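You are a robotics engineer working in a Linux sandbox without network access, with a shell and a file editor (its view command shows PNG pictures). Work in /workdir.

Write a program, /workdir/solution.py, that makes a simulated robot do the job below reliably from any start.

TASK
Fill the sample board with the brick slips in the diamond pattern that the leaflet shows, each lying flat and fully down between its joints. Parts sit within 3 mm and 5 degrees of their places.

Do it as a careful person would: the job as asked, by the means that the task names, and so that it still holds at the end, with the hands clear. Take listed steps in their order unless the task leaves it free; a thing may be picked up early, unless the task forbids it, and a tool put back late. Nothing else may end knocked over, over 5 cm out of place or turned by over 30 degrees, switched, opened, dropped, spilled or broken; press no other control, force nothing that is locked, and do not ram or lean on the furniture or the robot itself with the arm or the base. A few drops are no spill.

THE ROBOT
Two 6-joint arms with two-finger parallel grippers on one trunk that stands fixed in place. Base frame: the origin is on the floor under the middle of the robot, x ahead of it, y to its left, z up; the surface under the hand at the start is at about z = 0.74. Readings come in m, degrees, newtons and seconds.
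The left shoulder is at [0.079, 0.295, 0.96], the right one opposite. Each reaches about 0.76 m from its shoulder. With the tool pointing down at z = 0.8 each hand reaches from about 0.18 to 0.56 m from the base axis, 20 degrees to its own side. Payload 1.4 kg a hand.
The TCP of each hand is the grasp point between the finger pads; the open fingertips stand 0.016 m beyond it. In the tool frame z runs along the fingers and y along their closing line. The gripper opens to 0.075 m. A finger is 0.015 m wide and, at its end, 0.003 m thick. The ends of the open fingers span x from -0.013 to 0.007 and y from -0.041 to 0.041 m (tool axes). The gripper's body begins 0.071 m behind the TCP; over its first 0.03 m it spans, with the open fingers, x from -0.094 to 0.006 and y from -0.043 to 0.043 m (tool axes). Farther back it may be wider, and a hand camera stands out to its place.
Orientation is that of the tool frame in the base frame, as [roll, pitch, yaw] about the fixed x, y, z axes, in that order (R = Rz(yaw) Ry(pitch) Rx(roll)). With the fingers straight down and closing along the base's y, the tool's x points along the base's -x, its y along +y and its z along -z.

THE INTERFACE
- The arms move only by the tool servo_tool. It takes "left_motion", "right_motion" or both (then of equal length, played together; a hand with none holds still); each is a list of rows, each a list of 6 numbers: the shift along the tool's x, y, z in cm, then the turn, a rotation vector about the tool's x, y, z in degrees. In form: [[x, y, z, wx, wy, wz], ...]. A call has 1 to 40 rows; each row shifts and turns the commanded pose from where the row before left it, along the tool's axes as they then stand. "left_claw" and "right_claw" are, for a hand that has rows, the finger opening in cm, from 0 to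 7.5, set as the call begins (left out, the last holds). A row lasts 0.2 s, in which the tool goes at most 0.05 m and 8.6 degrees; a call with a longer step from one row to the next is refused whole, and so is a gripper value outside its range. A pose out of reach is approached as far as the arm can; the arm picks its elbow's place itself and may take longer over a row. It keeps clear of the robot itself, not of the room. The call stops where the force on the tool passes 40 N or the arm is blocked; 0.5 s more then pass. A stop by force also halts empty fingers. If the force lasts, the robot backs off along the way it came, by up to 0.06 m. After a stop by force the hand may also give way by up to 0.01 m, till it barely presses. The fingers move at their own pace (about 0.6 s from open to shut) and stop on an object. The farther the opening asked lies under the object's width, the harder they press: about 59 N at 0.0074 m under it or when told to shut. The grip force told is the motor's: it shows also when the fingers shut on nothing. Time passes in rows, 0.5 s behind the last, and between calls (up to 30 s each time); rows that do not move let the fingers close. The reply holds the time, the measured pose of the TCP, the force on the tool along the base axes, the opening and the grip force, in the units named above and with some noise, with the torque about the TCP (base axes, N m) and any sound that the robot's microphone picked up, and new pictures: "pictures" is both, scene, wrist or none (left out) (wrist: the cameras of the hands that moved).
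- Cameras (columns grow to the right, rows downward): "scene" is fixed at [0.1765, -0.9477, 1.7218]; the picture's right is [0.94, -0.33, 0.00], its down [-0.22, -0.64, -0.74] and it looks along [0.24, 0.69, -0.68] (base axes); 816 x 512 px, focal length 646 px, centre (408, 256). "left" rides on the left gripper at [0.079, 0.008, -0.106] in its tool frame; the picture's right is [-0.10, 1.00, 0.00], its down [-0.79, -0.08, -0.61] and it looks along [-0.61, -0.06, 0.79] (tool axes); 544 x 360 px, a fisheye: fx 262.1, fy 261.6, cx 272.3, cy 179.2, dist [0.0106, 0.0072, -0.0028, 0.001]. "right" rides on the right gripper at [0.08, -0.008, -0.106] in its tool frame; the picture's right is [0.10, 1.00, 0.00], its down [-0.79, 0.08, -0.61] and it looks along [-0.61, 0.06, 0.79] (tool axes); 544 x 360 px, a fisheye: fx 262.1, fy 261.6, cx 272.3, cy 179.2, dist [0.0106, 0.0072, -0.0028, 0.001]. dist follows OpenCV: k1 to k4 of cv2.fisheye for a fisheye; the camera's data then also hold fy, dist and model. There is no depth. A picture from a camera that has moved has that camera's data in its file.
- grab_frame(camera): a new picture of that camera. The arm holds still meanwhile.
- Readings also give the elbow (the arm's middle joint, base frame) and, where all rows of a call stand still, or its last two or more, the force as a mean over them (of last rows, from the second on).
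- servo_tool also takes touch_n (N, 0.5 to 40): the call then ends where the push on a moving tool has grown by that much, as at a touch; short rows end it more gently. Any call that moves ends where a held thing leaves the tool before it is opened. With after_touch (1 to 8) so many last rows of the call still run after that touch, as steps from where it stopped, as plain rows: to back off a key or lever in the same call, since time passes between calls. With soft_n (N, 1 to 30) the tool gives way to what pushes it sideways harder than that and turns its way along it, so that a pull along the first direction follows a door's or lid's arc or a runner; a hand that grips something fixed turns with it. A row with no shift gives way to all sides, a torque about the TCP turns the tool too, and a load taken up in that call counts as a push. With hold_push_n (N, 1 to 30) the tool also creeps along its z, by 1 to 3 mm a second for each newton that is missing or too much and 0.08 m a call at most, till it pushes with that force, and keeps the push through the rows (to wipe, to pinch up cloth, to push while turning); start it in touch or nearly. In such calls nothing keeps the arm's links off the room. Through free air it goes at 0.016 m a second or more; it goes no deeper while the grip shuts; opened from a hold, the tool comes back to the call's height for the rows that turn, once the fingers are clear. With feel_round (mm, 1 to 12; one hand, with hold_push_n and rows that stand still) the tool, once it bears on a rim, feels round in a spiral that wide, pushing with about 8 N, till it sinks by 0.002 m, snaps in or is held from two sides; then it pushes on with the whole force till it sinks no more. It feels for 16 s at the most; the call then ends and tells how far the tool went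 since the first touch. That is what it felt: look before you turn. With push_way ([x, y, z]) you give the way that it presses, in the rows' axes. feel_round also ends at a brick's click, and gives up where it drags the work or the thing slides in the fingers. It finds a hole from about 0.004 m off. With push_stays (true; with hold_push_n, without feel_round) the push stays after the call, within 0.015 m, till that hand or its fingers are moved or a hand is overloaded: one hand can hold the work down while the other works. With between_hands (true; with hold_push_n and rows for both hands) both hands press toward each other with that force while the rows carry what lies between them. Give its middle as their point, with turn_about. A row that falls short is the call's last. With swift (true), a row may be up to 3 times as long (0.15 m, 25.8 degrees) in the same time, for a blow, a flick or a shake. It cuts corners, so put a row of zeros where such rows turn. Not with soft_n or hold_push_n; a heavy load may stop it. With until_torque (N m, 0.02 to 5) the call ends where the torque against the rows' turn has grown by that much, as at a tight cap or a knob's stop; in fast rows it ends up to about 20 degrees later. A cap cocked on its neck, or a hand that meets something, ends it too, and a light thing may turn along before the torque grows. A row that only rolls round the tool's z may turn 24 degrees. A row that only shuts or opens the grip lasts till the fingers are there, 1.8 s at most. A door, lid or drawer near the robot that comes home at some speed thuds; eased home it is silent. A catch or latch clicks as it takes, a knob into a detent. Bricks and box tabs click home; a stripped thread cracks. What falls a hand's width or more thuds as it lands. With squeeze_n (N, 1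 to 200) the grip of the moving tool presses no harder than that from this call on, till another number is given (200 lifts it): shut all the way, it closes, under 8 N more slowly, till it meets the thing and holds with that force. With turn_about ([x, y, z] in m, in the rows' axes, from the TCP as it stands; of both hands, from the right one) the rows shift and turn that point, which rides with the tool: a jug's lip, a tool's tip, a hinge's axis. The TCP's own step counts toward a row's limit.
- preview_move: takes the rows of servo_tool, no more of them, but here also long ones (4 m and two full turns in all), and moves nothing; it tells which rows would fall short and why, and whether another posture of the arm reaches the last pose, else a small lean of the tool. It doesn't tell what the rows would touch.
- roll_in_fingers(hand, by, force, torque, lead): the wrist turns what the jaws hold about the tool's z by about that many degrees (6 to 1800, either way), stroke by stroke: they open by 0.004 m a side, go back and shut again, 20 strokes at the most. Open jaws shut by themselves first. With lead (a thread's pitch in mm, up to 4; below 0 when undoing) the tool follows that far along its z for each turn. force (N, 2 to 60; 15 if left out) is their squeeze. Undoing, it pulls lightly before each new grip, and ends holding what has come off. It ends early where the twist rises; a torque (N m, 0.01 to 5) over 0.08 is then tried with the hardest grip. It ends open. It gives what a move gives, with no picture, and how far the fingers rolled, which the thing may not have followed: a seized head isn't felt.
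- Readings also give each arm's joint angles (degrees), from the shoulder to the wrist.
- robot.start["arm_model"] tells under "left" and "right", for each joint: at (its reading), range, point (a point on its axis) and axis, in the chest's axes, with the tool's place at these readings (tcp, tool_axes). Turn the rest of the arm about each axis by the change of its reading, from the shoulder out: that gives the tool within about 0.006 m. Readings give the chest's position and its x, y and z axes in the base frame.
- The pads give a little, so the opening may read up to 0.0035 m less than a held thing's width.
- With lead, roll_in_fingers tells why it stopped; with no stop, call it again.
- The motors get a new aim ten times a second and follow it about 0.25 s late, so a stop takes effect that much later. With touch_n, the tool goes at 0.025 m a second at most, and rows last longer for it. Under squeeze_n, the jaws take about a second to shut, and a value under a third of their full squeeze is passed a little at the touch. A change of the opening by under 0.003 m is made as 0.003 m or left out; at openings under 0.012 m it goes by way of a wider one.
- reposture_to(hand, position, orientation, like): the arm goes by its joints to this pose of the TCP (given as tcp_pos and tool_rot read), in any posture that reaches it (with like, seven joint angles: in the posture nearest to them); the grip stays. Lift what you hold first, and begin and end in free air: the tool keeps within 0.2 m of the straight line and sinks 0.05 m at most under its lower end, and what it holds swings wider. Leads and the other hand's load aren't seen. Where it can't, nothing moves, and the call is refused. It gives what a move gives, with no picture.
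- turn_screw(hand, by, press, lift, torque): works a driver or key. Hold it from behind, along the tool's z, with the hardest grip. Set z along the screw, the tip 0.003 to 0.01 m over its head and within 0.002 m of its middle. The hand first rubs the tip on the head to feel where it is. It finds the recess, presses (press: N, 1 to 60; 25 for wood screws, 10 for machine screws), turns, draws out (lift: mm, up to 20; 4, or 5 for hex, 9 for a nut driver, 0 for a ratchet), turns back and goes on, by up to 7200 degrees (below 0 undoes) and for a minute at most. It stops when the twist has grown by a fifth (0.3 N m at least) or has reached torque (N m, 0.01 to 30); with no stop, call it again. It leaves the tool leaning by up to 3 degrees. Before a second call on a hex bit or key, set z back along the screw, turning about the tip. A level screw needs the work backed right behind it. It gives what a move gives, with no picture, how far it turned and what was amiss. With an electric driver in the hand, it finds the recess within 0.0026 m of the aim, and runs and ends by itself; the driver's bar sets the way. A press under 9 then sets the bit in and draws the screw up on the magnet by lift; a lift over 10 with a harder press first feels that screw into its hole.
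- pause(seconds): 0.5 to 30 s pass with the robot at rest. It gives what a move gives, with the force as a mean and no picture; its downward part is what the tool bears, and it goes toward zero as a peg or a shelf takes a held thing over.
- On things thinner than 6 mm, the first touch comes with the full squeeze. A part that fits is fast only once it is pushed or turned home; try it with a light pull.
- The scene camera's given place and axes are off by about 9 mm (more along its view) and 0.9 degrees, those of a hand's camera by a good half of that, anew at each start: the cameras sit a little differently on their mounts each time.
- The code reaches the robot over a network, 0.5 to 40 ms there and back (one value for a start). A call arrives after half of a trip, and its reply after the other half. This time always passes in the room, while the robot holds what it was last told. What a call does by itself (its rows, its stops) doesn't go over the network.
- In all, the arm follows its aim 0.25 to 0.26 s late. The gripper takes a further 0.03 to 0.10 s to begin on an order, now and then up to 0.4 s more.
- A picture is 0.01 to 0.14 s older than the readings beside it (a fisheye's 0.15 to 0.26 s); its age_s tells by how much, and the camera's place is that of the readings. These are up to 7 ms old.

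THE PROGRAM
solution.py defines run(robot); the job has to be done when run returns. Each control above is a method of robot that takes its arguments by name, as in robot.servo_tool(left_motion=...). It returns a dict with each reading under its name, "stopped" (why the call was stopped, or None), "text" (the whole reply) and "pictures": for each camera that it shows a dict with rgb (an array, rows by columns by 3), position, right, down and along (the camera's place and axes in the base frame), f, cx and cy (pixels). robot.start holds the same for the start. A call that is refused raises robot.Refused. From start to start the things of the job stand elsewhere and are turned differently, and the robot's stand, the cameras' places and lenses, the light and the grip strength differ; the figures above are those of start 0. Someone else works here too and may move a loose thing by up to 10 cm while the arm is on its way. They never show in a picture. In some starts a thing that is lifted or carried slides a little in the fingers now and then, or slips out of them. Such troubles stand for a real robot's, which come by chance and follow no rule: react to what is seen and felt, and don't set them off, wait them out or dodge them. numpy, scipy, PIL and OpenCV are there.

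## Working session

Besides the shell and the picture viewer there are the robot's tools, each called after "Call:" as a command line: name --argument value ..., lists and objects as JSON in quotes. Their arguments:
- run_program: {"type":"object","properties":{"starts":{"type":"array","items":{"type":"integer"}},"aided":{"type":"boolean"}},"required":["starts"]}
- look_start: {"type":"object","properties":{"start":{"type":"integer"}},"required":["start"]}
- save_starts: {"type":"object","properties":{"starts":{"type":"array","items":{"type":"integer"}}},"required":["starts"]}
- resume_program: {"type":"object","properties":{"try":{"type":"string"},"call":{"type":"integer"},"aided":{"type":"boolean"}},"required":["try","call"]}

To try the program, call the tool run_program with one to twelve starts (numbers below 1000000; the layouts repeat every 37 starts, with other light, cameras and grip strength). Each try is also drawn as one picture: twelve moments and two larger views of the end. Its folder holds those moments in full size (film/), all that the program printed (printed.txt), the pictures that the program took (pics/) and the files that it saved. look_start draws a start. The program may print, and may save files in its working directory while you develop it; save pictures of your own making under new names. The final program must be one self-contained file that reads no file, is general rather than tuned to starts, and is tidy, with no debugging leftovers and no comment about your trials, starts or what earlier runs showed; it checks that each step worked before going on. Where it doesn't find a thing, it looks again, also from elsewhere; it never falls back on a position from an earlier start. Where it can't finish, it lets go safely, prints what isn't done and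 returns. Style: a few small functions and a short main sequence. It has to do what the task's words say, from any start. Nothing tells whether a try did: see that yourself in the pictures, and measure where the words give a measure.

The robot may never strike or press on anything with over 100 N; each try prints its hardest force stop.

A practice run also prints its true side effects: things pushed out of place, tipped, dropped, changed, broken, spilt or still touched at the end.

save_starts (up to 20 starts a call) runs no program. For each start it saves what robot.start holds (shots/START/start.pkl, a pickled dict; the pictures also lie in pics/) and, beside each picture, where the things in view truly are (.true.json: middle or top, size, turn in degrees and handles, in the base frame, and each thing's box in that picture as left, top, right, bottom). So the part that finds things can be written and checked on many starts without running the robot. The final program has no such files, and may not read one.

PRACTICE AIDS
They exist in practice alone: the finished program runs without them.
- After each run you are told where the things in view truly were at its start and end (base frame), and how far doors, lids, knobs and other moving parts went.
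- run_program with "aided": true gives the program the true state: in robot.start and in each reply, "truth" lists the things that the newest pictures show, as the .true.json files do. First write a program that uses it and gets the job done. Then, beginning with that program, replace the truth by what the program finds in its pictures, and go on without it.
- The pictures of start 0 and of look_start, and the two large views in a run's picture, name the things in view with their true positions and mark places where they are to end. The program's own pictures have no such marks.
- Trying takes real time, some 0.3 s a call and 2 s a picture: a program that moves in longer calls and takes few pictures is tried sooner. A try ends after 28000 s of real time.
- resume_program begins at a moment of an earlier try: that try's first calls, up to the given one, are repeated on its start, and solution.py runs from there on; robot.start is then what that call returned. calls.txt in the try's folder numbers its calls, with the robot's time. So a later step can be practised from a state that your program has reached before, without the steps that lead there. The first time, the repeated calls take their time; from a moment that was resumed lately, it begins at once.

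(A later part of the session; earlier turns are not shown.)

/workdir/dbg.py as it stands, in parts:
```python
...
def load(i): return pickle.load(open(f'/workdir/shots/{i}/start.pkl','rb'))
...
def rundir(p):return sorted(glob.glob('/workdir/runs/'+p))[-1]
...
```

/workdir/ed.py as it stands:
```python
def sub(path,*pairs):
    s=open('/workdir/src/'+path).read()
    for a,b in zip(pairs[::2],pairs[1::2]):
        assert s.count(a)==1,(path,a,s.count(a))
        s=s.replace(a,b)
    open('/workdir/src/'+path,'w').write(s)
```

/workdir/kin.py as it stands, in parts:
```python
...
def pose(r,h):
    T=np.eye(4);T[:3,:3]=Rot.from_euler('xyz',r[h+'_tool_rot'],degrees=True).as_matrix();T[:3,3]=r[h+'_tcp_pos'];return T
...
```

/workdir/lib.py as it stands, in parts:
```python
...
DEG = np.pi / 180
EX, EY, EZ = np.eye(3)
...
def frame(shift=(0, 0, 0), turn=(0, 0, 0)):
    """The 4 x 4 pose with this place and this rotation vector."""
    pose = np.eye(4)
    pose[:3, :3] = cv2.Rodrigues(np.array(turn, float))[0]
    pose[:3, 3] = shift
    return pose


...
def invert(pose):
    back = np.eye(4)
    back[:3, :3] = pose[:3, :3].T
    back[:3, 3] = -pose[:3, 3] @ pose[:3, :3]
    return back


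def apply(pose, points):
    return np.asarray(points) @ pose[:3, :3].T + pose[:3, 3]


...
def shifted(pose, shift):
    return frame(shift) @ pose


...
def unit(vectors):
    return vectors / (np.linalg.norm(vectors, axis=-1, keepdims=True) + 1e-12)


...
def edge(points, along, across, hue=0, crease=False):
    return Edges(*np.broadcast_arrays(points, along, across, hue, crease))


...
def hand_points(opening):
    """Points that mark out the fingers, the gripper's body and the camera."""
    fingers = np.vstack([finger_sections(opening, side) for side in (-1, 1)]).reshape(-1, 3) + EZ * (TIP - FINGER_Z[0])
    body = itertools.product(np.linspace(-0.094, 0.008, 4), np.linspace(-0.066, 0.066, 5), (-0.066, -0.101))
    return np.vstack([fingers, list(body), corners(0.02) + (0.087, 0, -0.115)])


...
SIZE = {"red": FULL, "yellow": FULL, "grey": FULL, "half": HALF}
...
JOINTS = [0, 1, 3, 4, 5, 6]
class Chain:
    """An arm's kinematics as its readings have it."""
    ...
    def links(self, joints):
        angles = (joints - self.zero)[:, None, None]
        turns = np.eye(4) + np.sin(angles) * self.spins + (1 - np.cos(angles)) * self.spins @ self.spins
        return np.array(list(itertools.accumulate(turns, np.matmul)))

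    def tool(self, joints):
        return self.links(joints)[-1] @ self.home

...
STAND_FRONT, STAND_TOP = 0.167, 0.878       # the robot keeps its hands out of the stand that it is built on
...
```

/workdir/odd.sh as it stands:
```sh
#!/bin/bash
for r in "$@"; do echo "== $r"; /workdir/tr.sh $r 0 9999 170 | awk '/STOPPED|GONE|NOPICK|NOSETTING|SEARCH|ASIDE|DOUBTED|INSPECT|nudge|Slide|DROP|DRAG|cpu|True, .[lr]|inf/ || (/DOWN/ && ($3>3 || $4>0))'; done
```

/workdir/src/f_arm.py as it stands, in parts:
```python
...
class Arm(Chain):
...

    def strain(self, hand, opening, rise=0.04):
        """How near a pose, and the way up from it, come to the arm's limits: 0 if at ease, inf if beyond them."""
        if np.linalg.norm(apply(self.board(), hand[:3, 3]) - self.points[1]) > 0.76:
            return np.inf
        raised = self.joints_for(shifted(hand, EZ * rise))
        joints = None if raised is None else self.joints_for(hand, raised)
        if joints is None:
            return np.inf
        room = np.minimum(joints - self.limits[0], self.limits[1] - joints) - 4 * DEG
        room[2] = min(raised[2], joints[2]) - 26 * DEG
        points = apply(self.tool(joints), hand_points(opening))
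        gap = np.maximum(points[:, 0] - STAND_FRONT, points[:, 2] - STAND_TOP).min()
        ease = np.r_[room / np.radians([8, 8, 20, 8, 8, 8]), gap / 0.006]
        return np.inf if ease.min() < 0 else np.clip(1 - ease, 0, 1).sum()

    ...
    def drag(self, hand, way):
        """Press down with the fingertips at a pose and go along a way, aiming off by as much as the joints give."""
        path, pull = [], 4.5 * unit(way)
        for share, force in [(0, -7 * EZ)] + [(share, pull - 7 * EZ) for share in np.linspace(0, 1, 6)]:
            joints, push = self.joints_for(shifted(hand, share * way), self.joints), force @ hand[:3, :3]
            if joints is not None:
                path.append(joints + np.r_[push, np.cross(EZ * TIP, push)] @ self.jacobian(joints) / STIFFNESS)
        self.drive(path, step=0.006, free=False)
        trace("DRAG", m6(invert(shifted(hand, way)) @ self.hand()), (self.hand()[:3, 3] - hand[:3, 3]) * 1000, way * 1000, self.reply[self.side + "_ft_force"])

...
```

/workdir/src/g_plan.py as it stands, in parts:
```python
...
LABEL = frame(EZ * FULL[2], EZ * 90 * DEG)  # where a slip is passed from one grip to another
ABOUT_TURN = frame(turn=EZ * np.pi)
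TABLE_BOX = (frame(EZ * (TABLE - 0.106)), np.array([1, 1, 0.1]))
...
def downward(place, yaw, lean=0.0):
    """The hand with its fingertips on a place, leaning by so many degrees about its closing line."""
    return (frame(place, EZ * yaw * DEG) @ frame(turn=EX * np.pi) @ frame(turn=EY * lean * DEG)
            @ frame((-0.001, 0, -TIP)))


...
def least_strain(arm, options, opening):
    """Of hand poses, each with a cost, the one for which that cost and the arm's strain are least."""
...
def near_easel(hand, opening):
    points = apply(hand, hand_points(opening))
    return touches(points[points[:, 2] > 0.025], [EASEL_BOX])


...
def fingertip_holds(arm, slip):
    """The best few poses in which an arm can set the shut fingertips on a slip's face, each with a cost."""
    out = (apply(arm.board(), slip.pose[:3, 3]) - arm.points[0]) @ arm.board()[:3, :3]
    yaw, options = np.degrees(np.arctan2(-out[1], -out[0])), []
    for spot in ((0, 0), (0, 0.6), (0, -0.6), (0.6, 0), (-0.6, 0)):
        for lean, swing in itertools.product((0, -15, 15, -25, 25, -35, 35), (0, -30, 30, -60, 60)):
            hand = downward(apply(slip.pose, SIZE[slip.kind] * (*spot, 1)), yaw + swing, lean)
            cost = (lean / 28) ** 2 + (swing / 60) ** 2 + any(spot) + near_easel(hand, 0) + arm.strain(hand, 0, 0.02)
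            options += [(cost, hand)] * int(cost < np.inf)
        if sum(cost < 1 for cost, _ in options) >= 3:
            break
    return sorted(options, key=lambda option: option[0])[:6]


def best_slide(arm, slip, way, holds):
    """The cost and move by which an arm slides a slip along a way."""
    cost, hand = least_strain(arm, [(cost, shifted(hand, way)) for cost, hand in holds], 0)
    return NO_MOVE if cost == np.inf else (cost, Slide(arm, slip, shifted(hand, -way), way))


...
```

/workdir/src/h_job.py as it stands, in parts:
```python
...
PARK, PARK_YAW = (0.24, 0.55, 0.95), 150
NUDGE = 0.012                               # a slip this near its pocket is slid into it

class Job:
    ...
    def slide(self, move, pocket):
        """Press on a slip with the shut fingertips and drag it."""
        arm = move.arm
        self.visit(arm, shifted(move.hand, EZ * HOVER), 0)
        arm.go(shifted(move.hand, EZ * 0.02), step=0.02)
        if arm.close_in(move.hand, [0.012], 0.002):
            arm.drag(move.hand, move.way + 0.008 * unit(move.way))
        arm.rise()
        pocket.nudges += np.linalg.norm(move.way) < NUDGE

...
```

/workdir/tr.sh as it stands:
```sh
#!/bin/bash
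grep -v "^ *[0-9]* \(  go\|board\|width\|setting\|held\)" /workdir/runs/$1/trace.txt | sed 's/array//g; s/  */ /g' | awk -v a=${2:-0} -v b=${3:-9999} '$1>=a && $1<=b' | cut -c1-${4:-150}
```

```bash
cd /workdir && cat exp/drag1.py sim.py dbg.py show.py; ls runs
```

```text
def true_slip(robot,arm,near):
    T=[t for t in robot.grab_frame(camera='scene')['truth']]+[t for t in robot.grab_frame(camera=arm.side)['truth']]
    t=min(T,key=lambda t:np.linalg.norm(np.array(t['centre'])-near));return np.array(t['centre']),t['yaw'],t['tilt']
def exp(job,robot):
    arm=job.arms[1];c=np.array([.687,-.214,.75])
    for off,N,pull,along in((0.006,7,4.5,0),(0.006,4,3,0),(0.006,5.5,0,0),(0.006,5.5,6,0),(.014,5.5,4,0),(0.006,5.5,4,.03)):
        job.gaze(arm,apply(invert(arm.board()),c),.22,False);slip=job.loose[0]
        out=unit((apply(arm.board(),slip.pose[:3,3])-arm.points[0])*(1,1,0))@arm.board()[:3,:3];yaw=np.degrees(np.arctan2(-out[1],-out[0]))
        lean=35 if downward(np.zeros(3),yaw,35)[0,2]>0 else -35
        hand=downward(apply(slip.pose,(along,0,.01))+out*(off+.004),yaw,lean)
        j=arm.joints_for(hand);print('TRY',off,N,pull,along,None if j is None else j[2]/DEG,c*1e3)
        if j is None or j[2]<18*DEG:continue
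        job.visit(arm,shifted(hand,EZ*.025),0);arm.close_in(hand,[.012],.002);c,_,tilt=true_slip(robot,arm,c);c0=c;path=[]
        for d,f in((0,0),(0,1),(.01,1),(.02,1),(.03,1),(.04,1)):
            h=shifted(hand,-out*d);F=-out*pull*f-N*EZ;j=arm.joints_for(h,arm.joints);p=F@h[:3,:3]
            path.append(j+np.r_[p,np.cross(EZ*TIP,p)]@arm.jacobian(j)/STIFFNESS)
        arm.drive(path,step=.006,free=False)
        c,y,tilt=true_slip(robot,arm,c)
        print('  tip',(apply(arm.hand(),EZ*TIP)-apply(hand,EZ*TIP))*1e3,'slip',(c-c0)*1e3,y,tilt,arm.reply['right_ft_force'],(arm.reply['stopped'] or '')[:60])
        arm.rise();c,y,tilt=true_slip(robot,arm,c);back=.68-c[0]
        if back>.004:
            h=downward(slip.pose[:3,3]+(c-c0)-out*.04,yaw,lean);job.visit(arm,shifted(h,EZ*.04),0);arm.go(shifted(h,EZ*.015));arm.go(h);arm.go(shifted(h,out*(.015+back)),step=.005,free=False);arm.go(h,free=False);arm.rise();c,y,tilt=true_slip(robot,arm,c)
from dbg import *
import sys,lay,time,lib
np.set_printoptions(precision=0,suppress=True,linewidth=200)
B=pickle.load(open('boards.pkl','rb'))
def home(i):
    c=(B[i][0][:2]+B[i][1][:2])/2;return np.array([round((c[0]-.025)/.05)*.05+.025,round(c[1]/.05)*.05,.762])
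class R:pass
def sim(i,pos,seed):
    rng=np.random.default_rng(seed);r=R();r.start=load(i);job=Job(r)
    for a in job.arms:
        a.errors=np.r_[rng.normal(size=6)*np.radians([.7,.8,.8,2.5,2.5,2.5]),np.zeros(6),pos-BOARD_GUESS,0,0,0]
    job.loose=[Slip(KIND[t['name']],frame(np.array(t['centre'])-home(i),EZ*t['yaw']*DEG)) for t in lay.things(i)]
    notes=[]
    for p in job.pockets:
        for n in range(6):
            m=job.choose(p)
            if m is None:notes.append('FAIL %s%d y%.2f '%(p.kind,p.course,p.middle[1])+str([((s.pose[:2,3]+pos[:2])*1000,round(np.degrees(heading(s.pose)))) for s in job.loose if s.kind==p.kind]).replace('array',''));break
            job.take_off_list(m.slip);job.working=m.arm
            if isinstance(m,Slide):job.loose.append(Slip(m.slip.kind,shifted(m.slip.pose,m.way)));notes.append('s')
            elif m.target is LABEL:job.loose.append(Slip(m.slip.kind,LABEL));notes.append('L')
            else:p.filled=True;break
        else:notes.append('LOOP %s%d'%(p.kind,p.course))
    return ''.join(n if len(n)==1 else ' '+n+' ' for n in notes)
if __name__=='__main__':
    from multiprocessing import Pool
    POS=[(.325,-.1),(.325,-.05),(.325,0),(.325,.1),(.475,-.1),(.475,-.05),(.475,.1),(.425,.1),(.375,-.1)]
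    rng=np.random.default_rng(int(sys.argv[1]));jobs=[(int(rng.integers(20)),np.array([*p,.762]),int(rng.integers(1e6))) for p in POS for _ in range(int(sys.argv[2]))]
    with Pool(2) as P:
        for j,o in zip(jobs,P.starmap(sim,jobs,1)):print(j[0],j[1][:2]*1000,j[2],o)
import pickle,cv2,numpy as np
from lib import *
np.set_printoptions(precision=2,suppress=True,linewidth=170)
def load(i): return pickle.load(open(f'/workdir/shots/{i}/start.pkl','rb'))
def canvas(view,s=2,gamma=.8):
    im=(255*(view.lens['rgb'][...,::-1]/255.)**gamma).astype(np.uint8)
    im[cv2.morphologyEx(view.usable.astype(np.uint8),cv2.MORPH_GRADIENT,np.ones((2,2)))>0]=(255,128,0)
    return cv2.resize(im,None,fx=s,fy=s,interpolation=cv2.INTER_CUBIC)
def dots(im,view,fit,s=2,col=(0,255,0)):
    for u,ok in zip((view.project(apply(fit.pose,fit.edges.points))+.5)*s-.5,fit.found):
        cv2.circle(im,(int(round(u[0])),int(round(u[1]))),1,col if ok else(255,0,255),-1)
    return im
def sheet(o,n=2,path='v/a.png'):
    o=list(o)
    while len(o)%n:o.append(o[0]*0)
    cv2.imwrite(path,np.vstack([np.hstack(o[r:r+n]) for r in range(0,len(o),n)]))
def m6(T):
    t=twist(T);return np.r_[t[:3]*1e3,t[3:]/DEG]
COL={'red':(0,255,255),'half':(255,255,0),'yellow':(255,0,0),'grey':(0,255,0)}
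def boxes(im,view,camera,slips,s=2):
    for sl in slips:
        P=corners(SIZE[sl.kind])[[1,3,7,5,1]];P=np.vstack([np.linspace(a,b,6) for a,b in zip(P,P[1:])])
        u=(view.project(apply(invert(camera)@sl.pose,P))+.5)*s-.5
        cv2.polylines(im,[np.rint(u*8).astype(np.int32)],False,COL[sl.kind],1,cv2.LINE_AA,3)
    return im
import glob,json,os
def runlog(path):
    if not os.path.isdir(path):path=sorted(glob.glob('runs/'+path))[-1]
    L=pickle.load(open(path+'/log.pkl','rb'));F={c:sorted(glob.glob(f'{path}/pics/*_{c}.png'),key=lambda f:int(os.path.basename(f).split('_')[0])) for c in('left','right','scene')}
    for n,k,r in L:
        for c,p in (r.get('pictures') or {}).items():p['file']=F[c].pop(0)
    return L
def rgb(p):
    p=dict(p);p['rgb']=cv2.imread(p['file'])[...,::-1].copy();return p
def pics(L,idx,s=1.5,n=2):
    o=[]
    for i in idx:
        for p in L[i-1][2]['pictures'].values():
            im=cv2.resize(cv2.imread(p['file']),None,fx=s,fy=s,interpolation=cv2.INTER_CUBIC);cv2.putText(im,str(i),(5,25),0,.8,(0,255,255),2);o.append(im)
    sheet(o,n)
import lib
lib.trace=lambda *a:None
class _R:
    def __init__(s,st):s.start=st
def full(r):
    r=dict(r);r['pictures']={c:rgb(p) for c,p in r['pictures'].items()};return r
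def replay(path):
    L=runlog(path);R=_R(full(L[0][2]));A={s:Arm(R,s) for s in('left','right')};PK=leaflet_pockets();seen=set()
    for i,(n,k,r) in enumerate(L[1:],2):
        for c in (r.get('pictures') or {}):
            if c=='scene':continue
            a=A[c];a.note(full(r))
            if c not in seen:
                a.fit_fingers(View(a.reply['pictures'][c]));v=a.view()
                F=max([fit_board(v,g,doubt_of(6,2.5),PK,[]) for g in board_guesses(v,a.camera(),PK)[:3]],key=lambda f:f.found.sum());a.learn(F);seen.add(c);a.first=True
            else:
                v=a.view();F=fit_board(v,invert(a.camera()),a.board_doubt(),PK,[]);a.first=False
                if support(F)>.65 and len(F.found)>80:a.learn(F)
            yield i,a,v
lib.m6=m6
def rundir(p):return sorted(glob.glob('/workdir/runs/'+p))[-1]
class Replay:
    class Refused(Exception):pass
    def __init__(s,L):s.L=L;s.i=0;s.start=full(L[0][2])
    def __getattr__(s,n):
        def f(**k):
            s.i+=1;return full(s.L[s.i][2])
        return f
def states(p):
    d=rundir(p);L=runlog(d);S=pickle.load(open(d+'/st.pkl','rb'))
    for s in S:s['reply']=L[s['i']-1][2];s['run']=os.path.basename(d)
    return S
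def view_of(s):
    v=View(rgb(s['reply']['pictures'][s['side']]),s['balance']);v.cover([apply(invert(s['mount']),x) for x in hand_solids(s['opening'])]);return v
def pockets_of(s):
    P=sorted(leaflet_pockets(),key=lambda pocket:(pocket.course,abs(pocket.middle[1])))
    for p,f in zip(P,s['filled']):p.filled=f
    return P
KIND={'red brick slip':'red','yellow brick slip':'yellow','grey brick slip':'grey','red half slip':'half'}
def truth(s):
    "true slips in view, in the board frame as the arm had it"
    return [Slip(KIND[t['name']],invert(s['board'])@frame(t['centre'],EZ*t['yaw']*DEG)) for t in s['reply'].get('truth',[]) if t['name'] in KIND]
def true_board(S):
    "true board pose from the seated slips in the truth"
    P=leaflet_pockets();B=S[-1]['board'];A=[];Q=[]
    T={tuple(t['centre']) for s in S[-12:] for t in s['reply'].get('truth',[]) if abs(t['centre'][2]-.762)<.0006 and t['tilt']==0}
    for c in T:
        q=apply(invert(B),c);p=min(P,key=lambda p:np.linalg.norm(p.middle[:2]-q[:2]))
        if np.linalg.norm(p.middle[:2]-q[:2])<.025:A.append(complex(*p.middle[:2]));Q.append(complex(*c[:2]))
    A,Q=np.array(A),np.array(Q);r=((Q-Q.mean())*(A-A.mean()).conj()).sum();r/=abs(r);o=Q.mean()-r*A.mean()
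    return frame((o.real,o.imag,.762),EZ*np.angle(r))
def truth_near(s,B,kind,p):
    T=[(t,apply(invert(B),t['centre'])) for t in s['reply'].get('truth',[]) if KIND.get(t['name'])==kind]
    return min(T,key=lambda a:np.linalg.norm(a[1]-p)) if T else (None,None)
from dbg import *
import sys
np.set_printoptions(precision=1,suppress=True,linewidth=200)
o=[];cache={}
for a in sys.argv[1:]:
    p,i=a.split(':');S=cache.setdefault(p,states(p))
    s=[s for s in S if s['i']==int(i)][0];v=view_of(s);cam=s['cam'];P=pockets_of(s)
    F=find_slips(v,cam,seated(P),True);im=boxes(canvas(v,1.7),v,cam,F,1.7);cv2.putText(im,a,(5,25),0,.8,(0,255,255),2);o.append(im)
    print(a,[(f.kind,m6(f.pose)) for f in F])
sheet(o,2)
002_start1
003_start0
004_start10
004_start17
004_start19
005_start3
006_start19
007_start4
008_start4
009_start3
010_start3
011_start4
012_start19
012_start4
013_start10
013_start11
013_start7
014_start44
014_start47
015_start47
016_start47
017_start47
```

```bash
cd /workdir && cp -r src src_v2 && python - <<'E'
from ed import sub
sub('g_plan.py','''    for spot in ((0, 0), (0, 0.6), (0, -0.6), (0.6, 0), (-0.6, 0)):
        for lean, swing in itertools.product((0, -15, 15, -25, 25, -35, 35), (0, -30, 30, -60, 60)):
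            hand = downward(apply(slip.pose, SIZE[slip.kind] * (*spot, 1)), yaw + swing, lean)
            cost = (lean / 28) ** 2 + (swing / 60) ** 2 + any(spot) + near_easel(hand, 0) + arm.strain(hand, 0, 0.02)
            options += [(cost, hand)] * int(cost < np.inf)
        if sum(cost < 1 for cost, _ in options) >= 3:
            break
    return sorted(options, key=lambda option: option[0])[:6]
''','''    for spot in ((0, 0), (0.5, 0), (-0.5, 0), (0, 0.4), (0, -0.4)):
        place = apply(slip.pose, SIZE[slip.kind] * (*spot, 1))
        for lean, swing in itertools.product((0, -15, 15, -25, 25, -35, 35, -40), (0, -30, 30, -60, 60)):
            hand = downward(place, yaw + swing, lean) @ frame(EX * 0.005 * np.sign(lean))
            cost = (lean / 28) ** 2 + (swing / 60) ** 2 + any(spot) + near_easel(hand, 0) + arm.strain(hand, 0, *SLIDING)
            options += [(cost, hand, place)] * int(cost < np.inf)
        if sum(option[0] < 1 for option in options) >= 3:
            break
    return sorted(options, key=lambda option: option[0])[:8]
''','''    """The cost and move by which an arm slides a slip along a way."""
    cost, hand = least_strain(arm, [(cost, shifted(hand, way)) for cost, hand in holds], 0)
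''','''    """The cost and move by which an arm slides a slip along a way, pressing well behind its leading edge."""
    options, ahead = [], unit(way) @ slip.pose[:3, :3]
    for (cost, hand, place), back in itertools.product(holds, (0.008, 0.004, 0)):
        room = (SIZE[slip.kind] - np.sign(ahead) * apply(invert(slip.pose), place)) / (np.abs(ahead) + 1e-9)
        start = shifted(hand, -back * unit(way))
        if arm.strain(start, 0, *SLIDING) < np.inf:
            options.append((cost + (max(0, 0.033 - room[:2].min() - back) / 0.008) ** 2, shifted(start, way)))
    cost, hand = least_strain(arm, options, 0)
''','''ABOUT_TURN = frame''','''SLIDING = (0.02, 22)                        # a slide makes do with less rise and a straighter elbow than a pick
ABOUT_TURN = frame''')
sub('f_arm.py','def strain(self, hand, opening, rise=0.04):','def strain(self, hand, opening, rise=0.04, least_bend=26):','- 26 * DEG','- least_bend * DEG',
'4.5 * unit(way)','5.5 * unit(way)','[(0, -7 * EZ)] + [(share, pull - 7 * EZ)','[(0, -6.5 * EZ)] + [(share, pull - 6.5 * EZ)')
sub('h_job.py','''            arm.drag(move.hand, move.way + 0.008 * unit(move.way))''','''            arm.drag(move.hand, min(np.linalg.norm(move.way) + 0.005, STROKE) * unit(move.way))''',
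'''NUDGE = 0.012 ''','''STROKE = 0.065                              # a slip is slid no farther than this before it is looked at again
NUDGE = 0.012 ''')
E
./mk.sh; python - <<'E'
from dbg import *
print(downward(np.zeros(3),180,35)[:3,2],downward(np.zeros(3),180,-35)[:3,2], downward(np.zeros(3),180,-35)[:3,0])
for l in (35,-35,40,-40):print(l,apply(downward(np.zeros(3),180,l),hand_points(0))[72:,2].min(), apply(downward(np.zeros(3),180,l)@frame(EX*.005*np.sign(l)),hand_points(0))[[0,1],:]*1e3)
E
```

```text
[-0.57  0.   -0.82] [ 0.57  0.   -0.82] [-0.82  0.   -0.57]
35 0.012680706178347946 [[-8.85 -2.5   6.19]
 [ 0.41  0.4  -0.29]]
-35 0.030126774662867208 [[-0.66 -2.5  -0.46]
 [ 8.6   0.4   6.02]]
40 0.0017508214155349654 [[-8.27 -2.5   6.94]
 [ 0.38  0.4  -0.32]]
-40 0.0168954465594334 [[-0.61 -2.5  -0.51]
 [ 8.04  0.4   6.75]]
```

Call:
run_program --starts '[47,44,56]' --aided true

```text
start 47: the program ran to its end; ended at 779 s after 431 calls; force stops 0; side effects: none; picture: runs/018_start47/film.png
truly, at the start (base frame, m): red brick slip middle [0.687, -0.214, 0.75], turned -73.0 degrees; yellow brick slip middle [0.448, 0.475, 0.75], turned -97.0 degrees; red brick slip middle [0.333, -0.364, 0.75], turned -98.0 degrees; red half slip middle [0.638, -0.341, 0.75], turned -106.0 degrees; grey brick slip middle [0.435, 0.323, 0.75], turned -108.0 degrees; grey brick slip middle [0.449, -0.224, 0.75], turned -89.0 degrees; red half slip middle [0.596, 0.466, 0.75], turned -89.0 degrees; grey brick slip middle [0.435, -0.354, 0.75], turned -105.0 degrees; grey brick slip middle [0.554, -0.218, 0.75], turned -79.0 degrees; red half slip middle [0.532, -0.371, 0.75], turned 134.0 degrees; grey brick slip middle [0.608, 0.301, 0.75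], turned -96.0 degrees; grey brick slip middle [0.362, -0.219, 0.75], turned -88.0 degrees; red half slip middle [0.525, 0.457, 0.75], turned -92.0 degrees; red brick slip middle [0.526, 0.305, 0.75], turned -79.0 degrees; yellow brick slip middle [0.322, 0.306, 0.75], turned -103.0 degrees; red brick slip middle [0.33, 0.48, 0.75], turned -68.0 degrees
truly, at the end (base frame, m): red brick slip middle [0.356, 0.16, 0.762], turned 90.0 degrees; yellow brick slip middle [0.596, 0.049, 0.762], turned 90.0 degrees; red brick slip middle [0.595, -0.06, 0.762], turned -91.0 degrees; red half slip middle [0.416, 0.188, 0.762], turned -90.0 degrees; grey brick slip middle [0.536, 0.106, 0.762], turned 90.0 degrees; grey brick slip middle [0.474, -0.059, 0.762], turned 90.0 degrees; red half slip middle [0.416, -0.088, 0.762], turned -90.0 degrees; grey brick slip middle [0.415, -0.005, 0.762], turned 90.0 degrees; grey brick slip middle [0.535, -0.005, 0.762], turned 90.0 degrees; red half slip middle [0.535, -0.088, 0.762], turned -90.0 degrees; grey brick slip middle [0.476, 0.159, 0.762], turned -90.0 degrees; grey brick slip middle [0.416, 0.105, 0.762], turned -90.0 degrees; red half slip middle [0.535, 0.187, 0.762], turned -90.0 degrees; red brick slip middle [0.596, 0.16, 0.762], turned 90.0 degrees; yellow brick slip middle [0.355, 0.049, 0.762], turned -90.0 degrees; red brick slip middle [0.356, -0.061, 0.762], turned -90.0 degrees

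start 44: the program ran to its end; ended at 2814 s after 1302 calls; force stops 0; side effects: none; picture: runs/018_start44/film.png
truly, at the start (base frame, m): red brick slip middle [0.504, -0.213, 0.75], turned -105.0 degrees; yellow brick slip middle [0.297, 0.458, 0.75], turned -81.0 degrees; red brick slip middle [0.184, -0.353, 0.75], turned -107.0 degrees; red half slip middle [0.472, -0.36, 0.75], turned -72.0 degrees; grey brick slip middle [0.283, 0.325, 0.75], turned -97.0 degrees; grey brick slip middle [0.297, -0.2, 0.75], turned -85.0 degrees; red half slip middle [0.543, 0.354, 0.75], turned -94.0 degrees; grey brick slip middle [0.28, -0.359, 0.75], turned -92.0 degrees; grey brick slip middle [0.377, -0.197, 0.75], turned -88.0 degrees; red half slip middle [0.363, -0.313, 0.75], turned -92.0 degrees; grey brick slip middle [0.442, 0.303, 0.75], turned -86.0 degrees; grey brick slip middle [0.198, -0.211, 0.75], turned -84.0 degrees; red half slip middle [0.431, 0.406, 0.75], turned -105.0 degrees; red brick slip middle [0.36, 0.331, 0.75], turned -92.0 degrees; yellow brick slip middle [0.198, 0.301, 0.75], turned -80.0 degrees; red brick slip middle [0.182, 0.474, 0.75], turned -68.0 degrees
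truly, at the end (base frame, m): red brick slip middle [0.446, -0.06, 0.762], turned 90.0 degrees; yellow brick slip middle [0.446, 0.05, 0.762], turned -90.0 degrees; red brick slip middle [0.205, -0.06, 0.762], turned 90.0 degrees; red half slip middle [0.385, -0.088, 0.762], turned 90.0 degrees; grey brick slip middle [0.385, 0.105, 0.762], turned -90.0 degrees; grey brick slip middle [0.325, 0.16, 0.762], turned -90.0 degrees; red half slip middle [0.384, 0.187, 0.762], turned 90.0 degrees; grey brick slip middle [0.264, -0.005, 0.762], turned 90.0 degrees; grey brick slip middle [0.325, -0.06, 0.762], turned 90.0 degrees; red half slip middle [0.264, 0.188, 0.762], turned -90.0 degrees; grey brick slip middle [0.385, -0.005, 0.762], turned -90.0 degrees; grey brick slip middle [0.265, 0.106, 0.762], turned 90.0 degrees; red half slip middle [0.265, -0.088, 0.762], turned 90.0 degrees; red brick slip middle [0.445, 0.16, 0.762], turned -90.0 degrees; yellow brick slip middle [0.198, 0.301, 0.75], turned -80.0 degrees; red brick slip middle [0.204, 0.161, 0.762], turned -90.0 degrees
s refused: it found no way there; nothing moved
A move was refused: it found no way there; nothing moved
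A move was refused: it found no way there; nothing moved
A move was refused: it found no way there; nothing moved
A move was refused: it found no way there; nothing moved
A move was refused: it found no way there; nothing moved
A move was refused: it found no way there; nothing moved
A move was refused: it found no way there; nothing moved
A move was refused: it found no way there; nothing moved
A move was refused: it found no way there; nothing moved
A move was refused: it found no way there; nothing moved
A move was refused: it found no way there; nothing moved
A move was refused: it found no way there; nothing moved
A move was refused: it found no way there; nothing moved
A move was refused: it found no way there; nothing moved
A move was refused: it found no way there; nothing moved
A move was refused: it found no way there; nothing moved
A move was refused: it found no way there; nothing moved
A move was refused: it found no way there; nothing moved
A move was refused: it found no way there; nothing moved
A move was refused: it found no way there; nothing moved
A move was refused: it found no way there; nothing moved
A move was refused: it found no way there; nothing moved
A move was refused: it found no way there; nothing moved
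A move was refused: it found no way there; nothing moved
A move was refused: it found no way there; nothing moved
A move was refused: it found no way there; nothing moved
A move was refused: it found no way there; nothing moved
A move was refused: it found no way there; nothing moved
A move was refused: it found no way there; nothing moved
A move was refused: it found no way there; nothing moved
A move was refused: it found no way there; nothing moved
A move was refused: it found no way there; nothing moved
A move was refused: it found no way there; nothing moved
A move was refused: it found no way there; nothing moved
A move was refused: it found no way there; nothing moved
A move was refused: it found no way there; nothing moved
A move was refused: it found no way there; nothing moved
A move was refused: it found no way there; nothing moved
A move was refused: it found no way there; nothing moved
A move was refused: it found no way there; nothing moved
A move was refused: it found no way there; nothing moved
A move was refused: it found no way there; nothing moved
Not done: no yellow slip lies at y = 0.000 m in course 5.

start 56: the program ran to its end; ended at 919 s after 508 calls; force stops 0; side effects: none; picture: runs/018_start56/film.png
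truly, at the start (base frame, m): red brick slip middle [0.512, -0.251, 0.75], turned -180.0 degrees; yellow brick slip middle [0.29, 0.464, 0.75], turned -86.0 degrees; red brick slip middle [0.183, -0.365, 0.75], turned -101.0 degrees; red half slip middle [0.495, -0.349, 0.75], turned -72.0 degrees; grey brick slip middle [0.298, 0.315, 0.75], turned -90.0 degrees; grey brick slip middle [0.278, -0.232, 0.75], turned -95.0 degrees; red half slip middle [0.444, 0.453, 0.75], turned -89.0 degrees; grey brick slip middle [0.279, -0.395, 0.75], turned 59.0 degrees; grey brick slip middle [0.378, -0.221, 0.75], turned -108.0 degrees; red half slip middle [0.378, -0.33, 0.75], turned -90.0 degrees; grey brick slip middle [0.462, 0.332, 0.75], turned -103.0 degrees; grey brick slip middle [0.199, -0.231, 0.75], turned -87.0 degrees; red half slip middle [0.364, 0.432, 0.75], turned -78.0 degrees; red brick slip middle [0.37, 0.308, 0.75], turned -93.0 degrees; yellow brick slip middle [0.186, 0.324, 0.75], turned -80.0 degrees; red brick slip middle [0.19, 0.462, 0.75], turned -103.0 degrees
truly, at the end (base frame, m): red brick slip middle [0.446, -0.059, 0.762], turned -90.0 degrees; yellow brick slip middle [0.444, 0.05, 0.762], turned 90.0 degrees; red brick slip middle [0.204, 0.16, 0.762], turned 90.0 degrees; red half slip middle [0.385, -0.087, 0.762], turned 90.0 degrees; grey brick slip middle [0.385, 0.105, 0.762], turned -91.0 degrees; grey brick slip middle [0.326, 0.16, 0.762], turned -90.0 degrees; red half slip middle [0.386, 0.188, 0.762], turned 90.0 degrees; grey brick slip middle [0.265, -0.004, 0.762], turned 90.0 degrees; grey brick slip middle [0.325, -0.06, 0.762], turned -90.0 degrees; red half slip middle [0.265, -0.087, 0.762], turned 90.0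 degrees; grey brick slip middle [0.385, -0.005, 0.762], turned 90.0 degrees; grey brick slip middle [0.265, 0.106, 0.762], turned 90.0 degrees; red half slip middle [0.265, 0.187, 0.762], turned -90.0 degrees; red brick slip middle [0.446, 0.16, 0.762], turned -90.0 degrees; yellow brick slip middle [0.205, 0.05, 0.762], turned -90.0 degrees; red brick slip middle [0.204, -0.059, 0.762], turned 90.0 degrees
```

```bash
cd /workdir && ./odd.sh 018_start47 018_start56 | cut -c1-170 | head -60; ./odd.sh 018_start44 | cut -c1-200 | head -40
```

```text
== 018_start47
385 CHOSE red 4 7.262 ('Slide', False, 'right', ([ 209.2, -260.3, -15.5, 0.4, 0.2, 108.4]))
385 ASIDE
390 CHOSE red 4 5.053 ('Slide', False, 'right', ([ 157.4, -287.8, -13.3, -0.1, 0.3, 104.1]))
395 DRAG [14.1 1. -2.1 -0.6 3.6 -0.1] [-78.7 -0.5 -4. ] [-65. 0. 0.] [5.0, 0.3, 5.8]
420 INSPECT
432 cpu 66.461
== 018_start56
228 STOPPED stopped in row 9 (right hand): the held thing left the tool; the commanded pose is now the measured one []
237 ASIDE
283 CHOSE grey 3 3.877 ('Slide', False, 'right', ([-127.9, -286.7, -12.2, -0.3, 0.2, 93.4]))
283 ASIDE
285 CHOSE grey 3 3.928 ('Slide', False, 'right', ([-126.7, -281.8, -11.3, -0. , 0. , 93.2]))
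289 DRAG [-21.1 4.5 -2.6 -0.4 -4.7 -0.1] [86.1 4.2 -2.9] [ 65. 0. 0.] [-3.6, 0.3, 6.9]
358 CHOSE yellow 4 6.271 ('Slide', False, 'left', ([-139.2, 272.8, -13.1, -0.1, 0.6, 99.3]))
358 ASIDE
360 CHOSE yellow 4 6.313 ('Slide', False, 'left', ([-140.3, 274.7, -10.9, -0. , 0.1, 99.5]))
361 STOPPED None ["left hand out of reach, approached as far as the arm can: row 11 (row 11: the arm would meet the robot's body; short by 0.002 m and 3.0 degrees)"]
366 DRAG [-49.7 -14.9 -0. 4.2 -10.8 -0. ] [109.8 -31.8 -12.8] [ 60.1 -24.9 0. ] [-1.0, -0.5, 0.9]
392 CHOSE red 4 6.519 ('Slide', False, 'left', ([-134.4, 411.9, -13.3, -0. , 0.6, 77. ]))
392 ASIDE
394 CHOSE red 4 6.519 ('Slide', False, 'left', ([-134.8, 412.3, -11.5, 0. , -0. , 77.1]))
398 DRAG [-8.3 -5.2 -0.9 1. -2.1 0.1] [74.5 -2.1 -1.3] [ 65. 0. 0.] [-5.0, -0.3, 8.1]
426 CHOSE red 4 8.281 ('Slide', False, 'right', ([-142.2, -417.3, -13.6, 0. , 0.3, 79.1]))
426 ASIDE
429 CHOSE red 4 8.209 ('Slide', False, 'right', ([-141.9, -414.1, -11.9, 0. , -0. , 78.9]))
433 DRAG [-26. -2.1 -2.1 0.7 -5.5 0.2] [85.7 23.7 -4.7] [ 60.1 24.9 0. ] [-2.0, -1.4, 7.1]
436 CHOSE red 4 4.888 ('Carry', True, 'right', ([ -94.2, -402.6, -12. , 0.2, 0.2, 79.2]))
438 CHOSE red 4 4.889 ('Carry', True, 'right', ([ -94.7, -401.7, -12.8, 0.3, 0.2, 79.1]))
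457 DOWN 4.024 0
469 DOWN 2.977 1
495 INSPECT
509 cpu 110.811
== 018_start44
 83 NOPICK
266 CHOSE grey 3 3.837 ('Slide', False, 'right', ([-128.9, -258.7, -14.4, 0. , -0.6, 95.9]))
266 ASIDE
268 CHOSE grey 3 3.837 ('Slide', False, 'right', ([-127.5, -261.7, -11.3, 0. , 0. , 96.1]))
272 DRAG [-15.8 3. -1.7 -0.5 -3.8 -0.2] [80.5 3.8 -2.5] [ 65. 0. 0.] [-4.4, -0.7, 7.3]
332 STOPPED stopped in row 6 (right hand): the held thing left the tool; the commanded pose is now the measured one []
333 GONE
362 CHOSE yellow 4 6.834 ('Slide', False, 'left', ([-129.1, 252.6, -12.3, 0.1, 0.6, 99.5]))
362 ASIDE
365 CHOSE yellow 4 6.834 ('Slide', False, 'left', ([-129.6, 253.7, -11. , 0. , 0. , 99.2]))
366 STOPPED None ["left hand out of reach, approached as far as the arm can: row 8 (row 8: the arm would meet the robot's body; short by 0.005 m and 6.0 degrees)"]
368 STOPPED None ["left hand out of reach, approached as far as the arm can: row 2 (row 2: the arm would meet the robot's body; short by 0.013 m and 3.0 degrees)"]
369 STOPPED None ["left hand out of reach, approached as far as the arm can: row 2 (row 2: the arm would meet the robot's body; short by 0.006 m and 1.0 degrees)"]
376 CHOSE yellow 4 7.087 ('Slide', False, 'left', ([-126.7, 251.7, -10.4, 0. , 0. , 99.5]))
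377 STOPPED None ["left hand out of reach, approached as far as the arm can: row 11 (row 11: the arm would meet the robot's body; short by 0.003 m and 6.0 degrees)"]
379 STOPPED None ["left hand out of reach, approached as far as the arm can: row 2 (row 2: the arm would meet the robot's body; short by 0.01 m and 7.0 degrees)"]
380 STOPPED None ["left hand out of reach, approached as far as the arm can: row 7 (row 7: the arm would meet the robot's body; short by 0.003 m and 2.0 degrees)"]
387 CHOSE yellow 4 7.087 ('Slide', False, 'left', ([-126.7, 251.5, -10.5, -0. , -0. , 99.4]))
388 STOPPED None ["left hand out of reach, approached as far as the arm can: row 12 (row 12: the arm would meet the robot's body; short by 0.005 m and 6.0 degrees)"]
390 STOPPED None ["left hand out of reach, approached as far as the arm can: row 2 (row 2: the arm would meet the robot's body; short by 0.011 m and 8.0 degrees)"]
391 STOPPED None ["left hand out of reach, approached as far as the arm can: row 10 (row 10: the arm would meet the robot's body; short by 0.008 m and 5.0 degrees)"]
393 STOPPED None ["left hand out of reach, approached as far as the arm can: row 4 (row 4: the arm would meet the robot's body; short by 0.004 m and 3.0 degrees)"]
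394 STOPPED None ["left hand out of reach, approached as far as the arm can: row 1 (row 1: the arm would meet the robot's body; short by 0.009 m and 7.0 degrees)"]
395 STOPPED None ["left hand out of reach, approached as far as the arm can: row 1 (row 1: the arm would meet the robot's body; short by 0.01 m and 7.0 degrees)"]
397 STOPPED None ["left hand out of reach, approached as far as the arm can: row 6 (row 6: the arm would meet the robot's body; short by 0.002 m and 7.0 degrees)"]
399 CHOSE yellow 4 7.087 ('Slide', False, 'left', ([-127.6, 253.5, -11.4, -0. , -0.1, 100. ]))
401 STOPPED None ["left hand out of reach, approached as far as the arm can: row 9 (row 9: the arm would meet the robot's body; short by 0.001 m and 3.0 degrees)"]
403 STOPPED None ["left hand out of reach, approached as far as the arm can: row 5 (row 5: the arm would meet the robot's body; short by 0.001 m and 3.0 degrees)"]
404 STOPPED None ["left hand out of reach, approached as far as the arm can: row 4 (row 4: the arm would meet the robot's body; short by 0.005 m and 6.0 degrees)"]
405 STOPPED None ["left hand out of reach, approached as far as the arm can: row 1 (row 1: the arm would meet the robot's body; short by 0.01 m and 7.0 degrees)"]
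406 STOPPED None ["left hand out of reach, approached as far as the arm can: row 1 (row 1: the arm would meet the robot's body; short by 0.009 m and 7.0 degrees)"]
407 STOPPED None ["left hand out of reach, approached as far as the arm can: row 1 (row 1: the arm would meet the robot's body; short by 0.01 m and 7.0 degrees)"]
408 STOPPED None ["left hand out of reach, approached as far as the arm can: row 1 (row 1: the arm would meet the robot's body; short by 0.01 m and 7.0 degrees)"]
410 STOPPED None ["left hand out of reach, approached as far as the arm can: row 15 (row 15: the arm would meet the robot's body; short by 0.0 m and 7.0 degrees)"]
414 STOPPED None ["left hand out of reach, approached as far as the arm can: row 3 (row 3: the arm would meet the robot's body; short by 0.005 m and 7.0 degrees)"]
418 CHOSE yellow 4 7.087 ('Slide', False, 'left', ([-126.8, 251.8, -9.9, -0. , -0. , 99.4]))
419 STOPPED None ["left hand out of reach, approached as far as the arm can: row 11 (row 11: the arm would meet the robot's body; short by 0.005 m and 8.0 degrees)"]
421 STOPPED None ["left hand out of reach, approached as far as the arm can: row 6 (row 6: the arm would meet the robot's body; short by 0.004 m and 3.0 degrees)"]
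422 STOPPED None ["left hand out of reach, approached as far as the arm can: row 3 (row 3: the arm would meet the robot's body; short by 0.005 m and 5.0 degrees)"]
```

```bash
cd /workdir && cat > an21.py <<'E'
from dbg import *
import glob,re
np.set_printoptions(precision=0,suppress=True,linewidth=200)
for run,idx in (('018_start44',range(364,382)),('018_start56',range(360,368))):
    L=pickle.load(open(rundir(run)+'/log.pkl','rb'));ch=Chain(L[0][2],'left')
    print(run,ch.points*1e3,np.degrees(ch.limits))
    for i in idx:
        n,k,r=L[i-1]
        if 'left_tcp_pos' in r:
            j=np.radians(r['left_joint angles'])[JOINTS];T=ch.tool(j);P=apply(T,hand_points(0))
            lk=ch.links(j);wr=[apply(lk[a],ch.points[a])*1e3 for a in(2,3,4)]
            print(i,n[:5],np.array(r['left_tcp_pos'])*1e3,np.array(r['left_tool_rot']),np.degrees(j),'gap',round(1e3*np.maximum(P[:,0]-STAND_FRONT,P[:,2]-STAND_TOP).min()),*wr,'reach' in r['text'])
        else:print(i,n,r.get('refused'))
E
python an21.py; grep -c "robot's body" runs/*/trace.txt | grep -v ":0"
```

```text
018_start44 [[  60.  300.  919.]
 [  79.  295.  960.]
 [ 138.  277. 1216.]
 [ 380.  207. 1200.]
 [ 418.  196. 1126.]
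 [ 380.  207. 1090.]] [[-148.  -88.    2.  -88.    2. -118.]
 [ 173.  118.  175.   88.  178.  118.]]
364 servo [222. 268. 842.] [-179.  -16.  141.] [ 20.  11. 131.  53.  94. -18.] gap 31 [ 127.  275. 1219.] [ 311.  208. 1060.] [328. 202. 978.] False
365 grab_frame None
366 servo [193. 297. 830.] [-180.  -16. -177.] [ -1.   8. 139.  49.  89.   2.] gap 15 [ 118.  301. 1221.] [ 301.  303. 1048.] [319. 303. 966.] True
367 repos [193. 297. 830.] [-180.  -16. -177.] [ -1.   8. 139.  49.  89.   2.] gap 15 [ 118.  301. 1221.] [ 301.  304. 1048.] [319. 304. 966.] False
368 servo [194. 297. 827.] [-179.  -16. -176.] [ -1.   9. 139.  48.  89.   3.] gap 15 [ 119.  301. 1221.] [ 301.  305. 1046.] [319. 305. 964.] True
369 servo [191. 296. 828.] [-180.  -16. -176.] [ -1.   8. 139.  49.  89.   3.] gap 13 [ 119.  301. 1221.] [ 301.  304. 1047.] [318. 304. 964.] True
370 servo [195. 298. 831.] [-180.  -16. -177.] [ -1.   8. 138.  49.  89.   2.] gap 17 [ 117.  301. 1221.] [ 303.  303. 1050.] [321. 303. 968.] False
371 servo [194. 297. 829.] [-180.  -16. -177.] [ -1.   8. 139.  49.  89.   2.] gap 16 [ 119.  301. 1221.] [ 302.  303. 1048.] [320. 303. 966.] False
372 servo [194. 297. 831.] [-180.  -16. -178.] [ -0.   8. 138.  49.  89.   2.] gap 16 [ 118.  301. 1221.] [ 303.  302. 1049.] [320. 302. 967.] False
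373 servo [208. 290. 913.] [-180.  -17.  176.] [  4.   1. 124.  71.  90.  -0.] gap 29 [  86.  298. 1224.] [ 319.  283. 1130.] [ 335.  281. 1048.] False
374 repos [208. 290. 913.] [-180.  -17.  176.] [  4.   1. 124.  71.  90.  -0.] gap 29 [  86.  298. 1224.] [ 319.  283. 1130.] [ 335.  281. 1048.] False
375 servo [197. 251. 874.] [180. -15.  96.] [ 43.  -5. 139.  58. 100. -40.] gap 19 [  56.  303. 1223.] [ 217.  156. 1096.] [ 234.  140. 1015.] False
376 grab_frame None
377 servo [190. 287. 842.] [-179.  -15.  159.] [ 11.   4. 140.  51.  92. -10.] gap 12 [  96.  293. 1223.] [ 287.  255. 1063.] [306. 251. 982.] True
378 repos [190. 287. 842.] [-179.  -15.  158.] [ 11.   4. 140.  51.  92. -10.] gap 12 [  96.  293. 1223.] [ 287.  255. 1063.] [306. 251. 982.] False
379 servo [189. 287. 841.] [-179.  -15.  159.] [ 11.   4. 140.  51.  92. -10.] gap 11 [  97.  293. 1223.] [ 287.  255. 1062.] [306. 251. 980.] True
380 servo [190. 288. 834.] [-179.  -15.  161.] [ 10.   6. 140.  49.  92.  -9.] gap 12 [ 104.  292. 1223.] [ 290.  261. 1054.] [309. 257. 973.] True
381 servo [190. 288. 834.] [-180.  -15.  160.] [ 10.   5. 140.  49.  92.  -9.] gap 12 [ 102.  292. 1223.] [ 288.  258. 1056.] [307. 254. 974.] False
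018_start56 [[  60.  300.  919.]
 [  79.  295.  960.]
 [ 161.  274. 1210.]
 [ 405.  212. 1201.]
 [ 443.  202. 1126.]
 [ 405.  212. 1091.]] [[-148.  -88.    2.  -88.    2. -118.]
 [ 173.  118.  175.   88.  178.  118.]]
360 grab_frame None
361 servo [183. 329. 830.] [-178.  -18.  178.] [ -8.   9. 139.  50.  91. -10.] gap 4 [ 119.  309. 1221.] [ 298.  335. 1045.] [313. 337. 963.] True
362 repos [183. 330. 830.] [-178.  -18.  178.] [ -8.   9. 139.  50.  91. -10.] gap 4 [ 119.  309. 1221.] [ 298.  336. 1045.] [312. 338. 963.] False
363 servo [181. 326. 801.] [-178.  -17. -178.] [-10.  13. 142.  41.  90.  -7.] gap 2 [ 139.  313. 1217.] [ 292.  339. 1018.] [308. 342. 936.] False
364 servo [178. 326. 792.] [-178.  -18. -178.] [-10.  16. 143.  39.  90.  -7.] gap -1 [ 151.  316. 1214.] [ 293.  340. 1007.] [307. 343. 924.] False
365 servo [181. 327. 792.] [-178.  -17. -178.] [-10.  16. 143.  39.  90.  -7.] gap 3 [ 150.  316. 1214.] [ 294.  341. 1009.] [309. 343. 926.] False
366 servo [290. 296. 766.] [-175.   -6. -177.] [ -2.  27. 128.  32.  85.   0.] gap 25 [ 200.  306. 1195.] [ 359.  313. 1000.] [390. 315. 922.] False
367 servo [291. 297. 815.] [-175.   -6. -177.] [ -3.  19. 125.  43.  85.   0.] gap 41 [ 165.  305. 1210.] [ 359.  315. 1049.] [390. 316. 971.] False
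runs/012_start19/trace.txt:1
runs/014_start44/trace.txt:1
runs/018_start44/trace.txt:246
runs/018_start56/trace.txt:1
```

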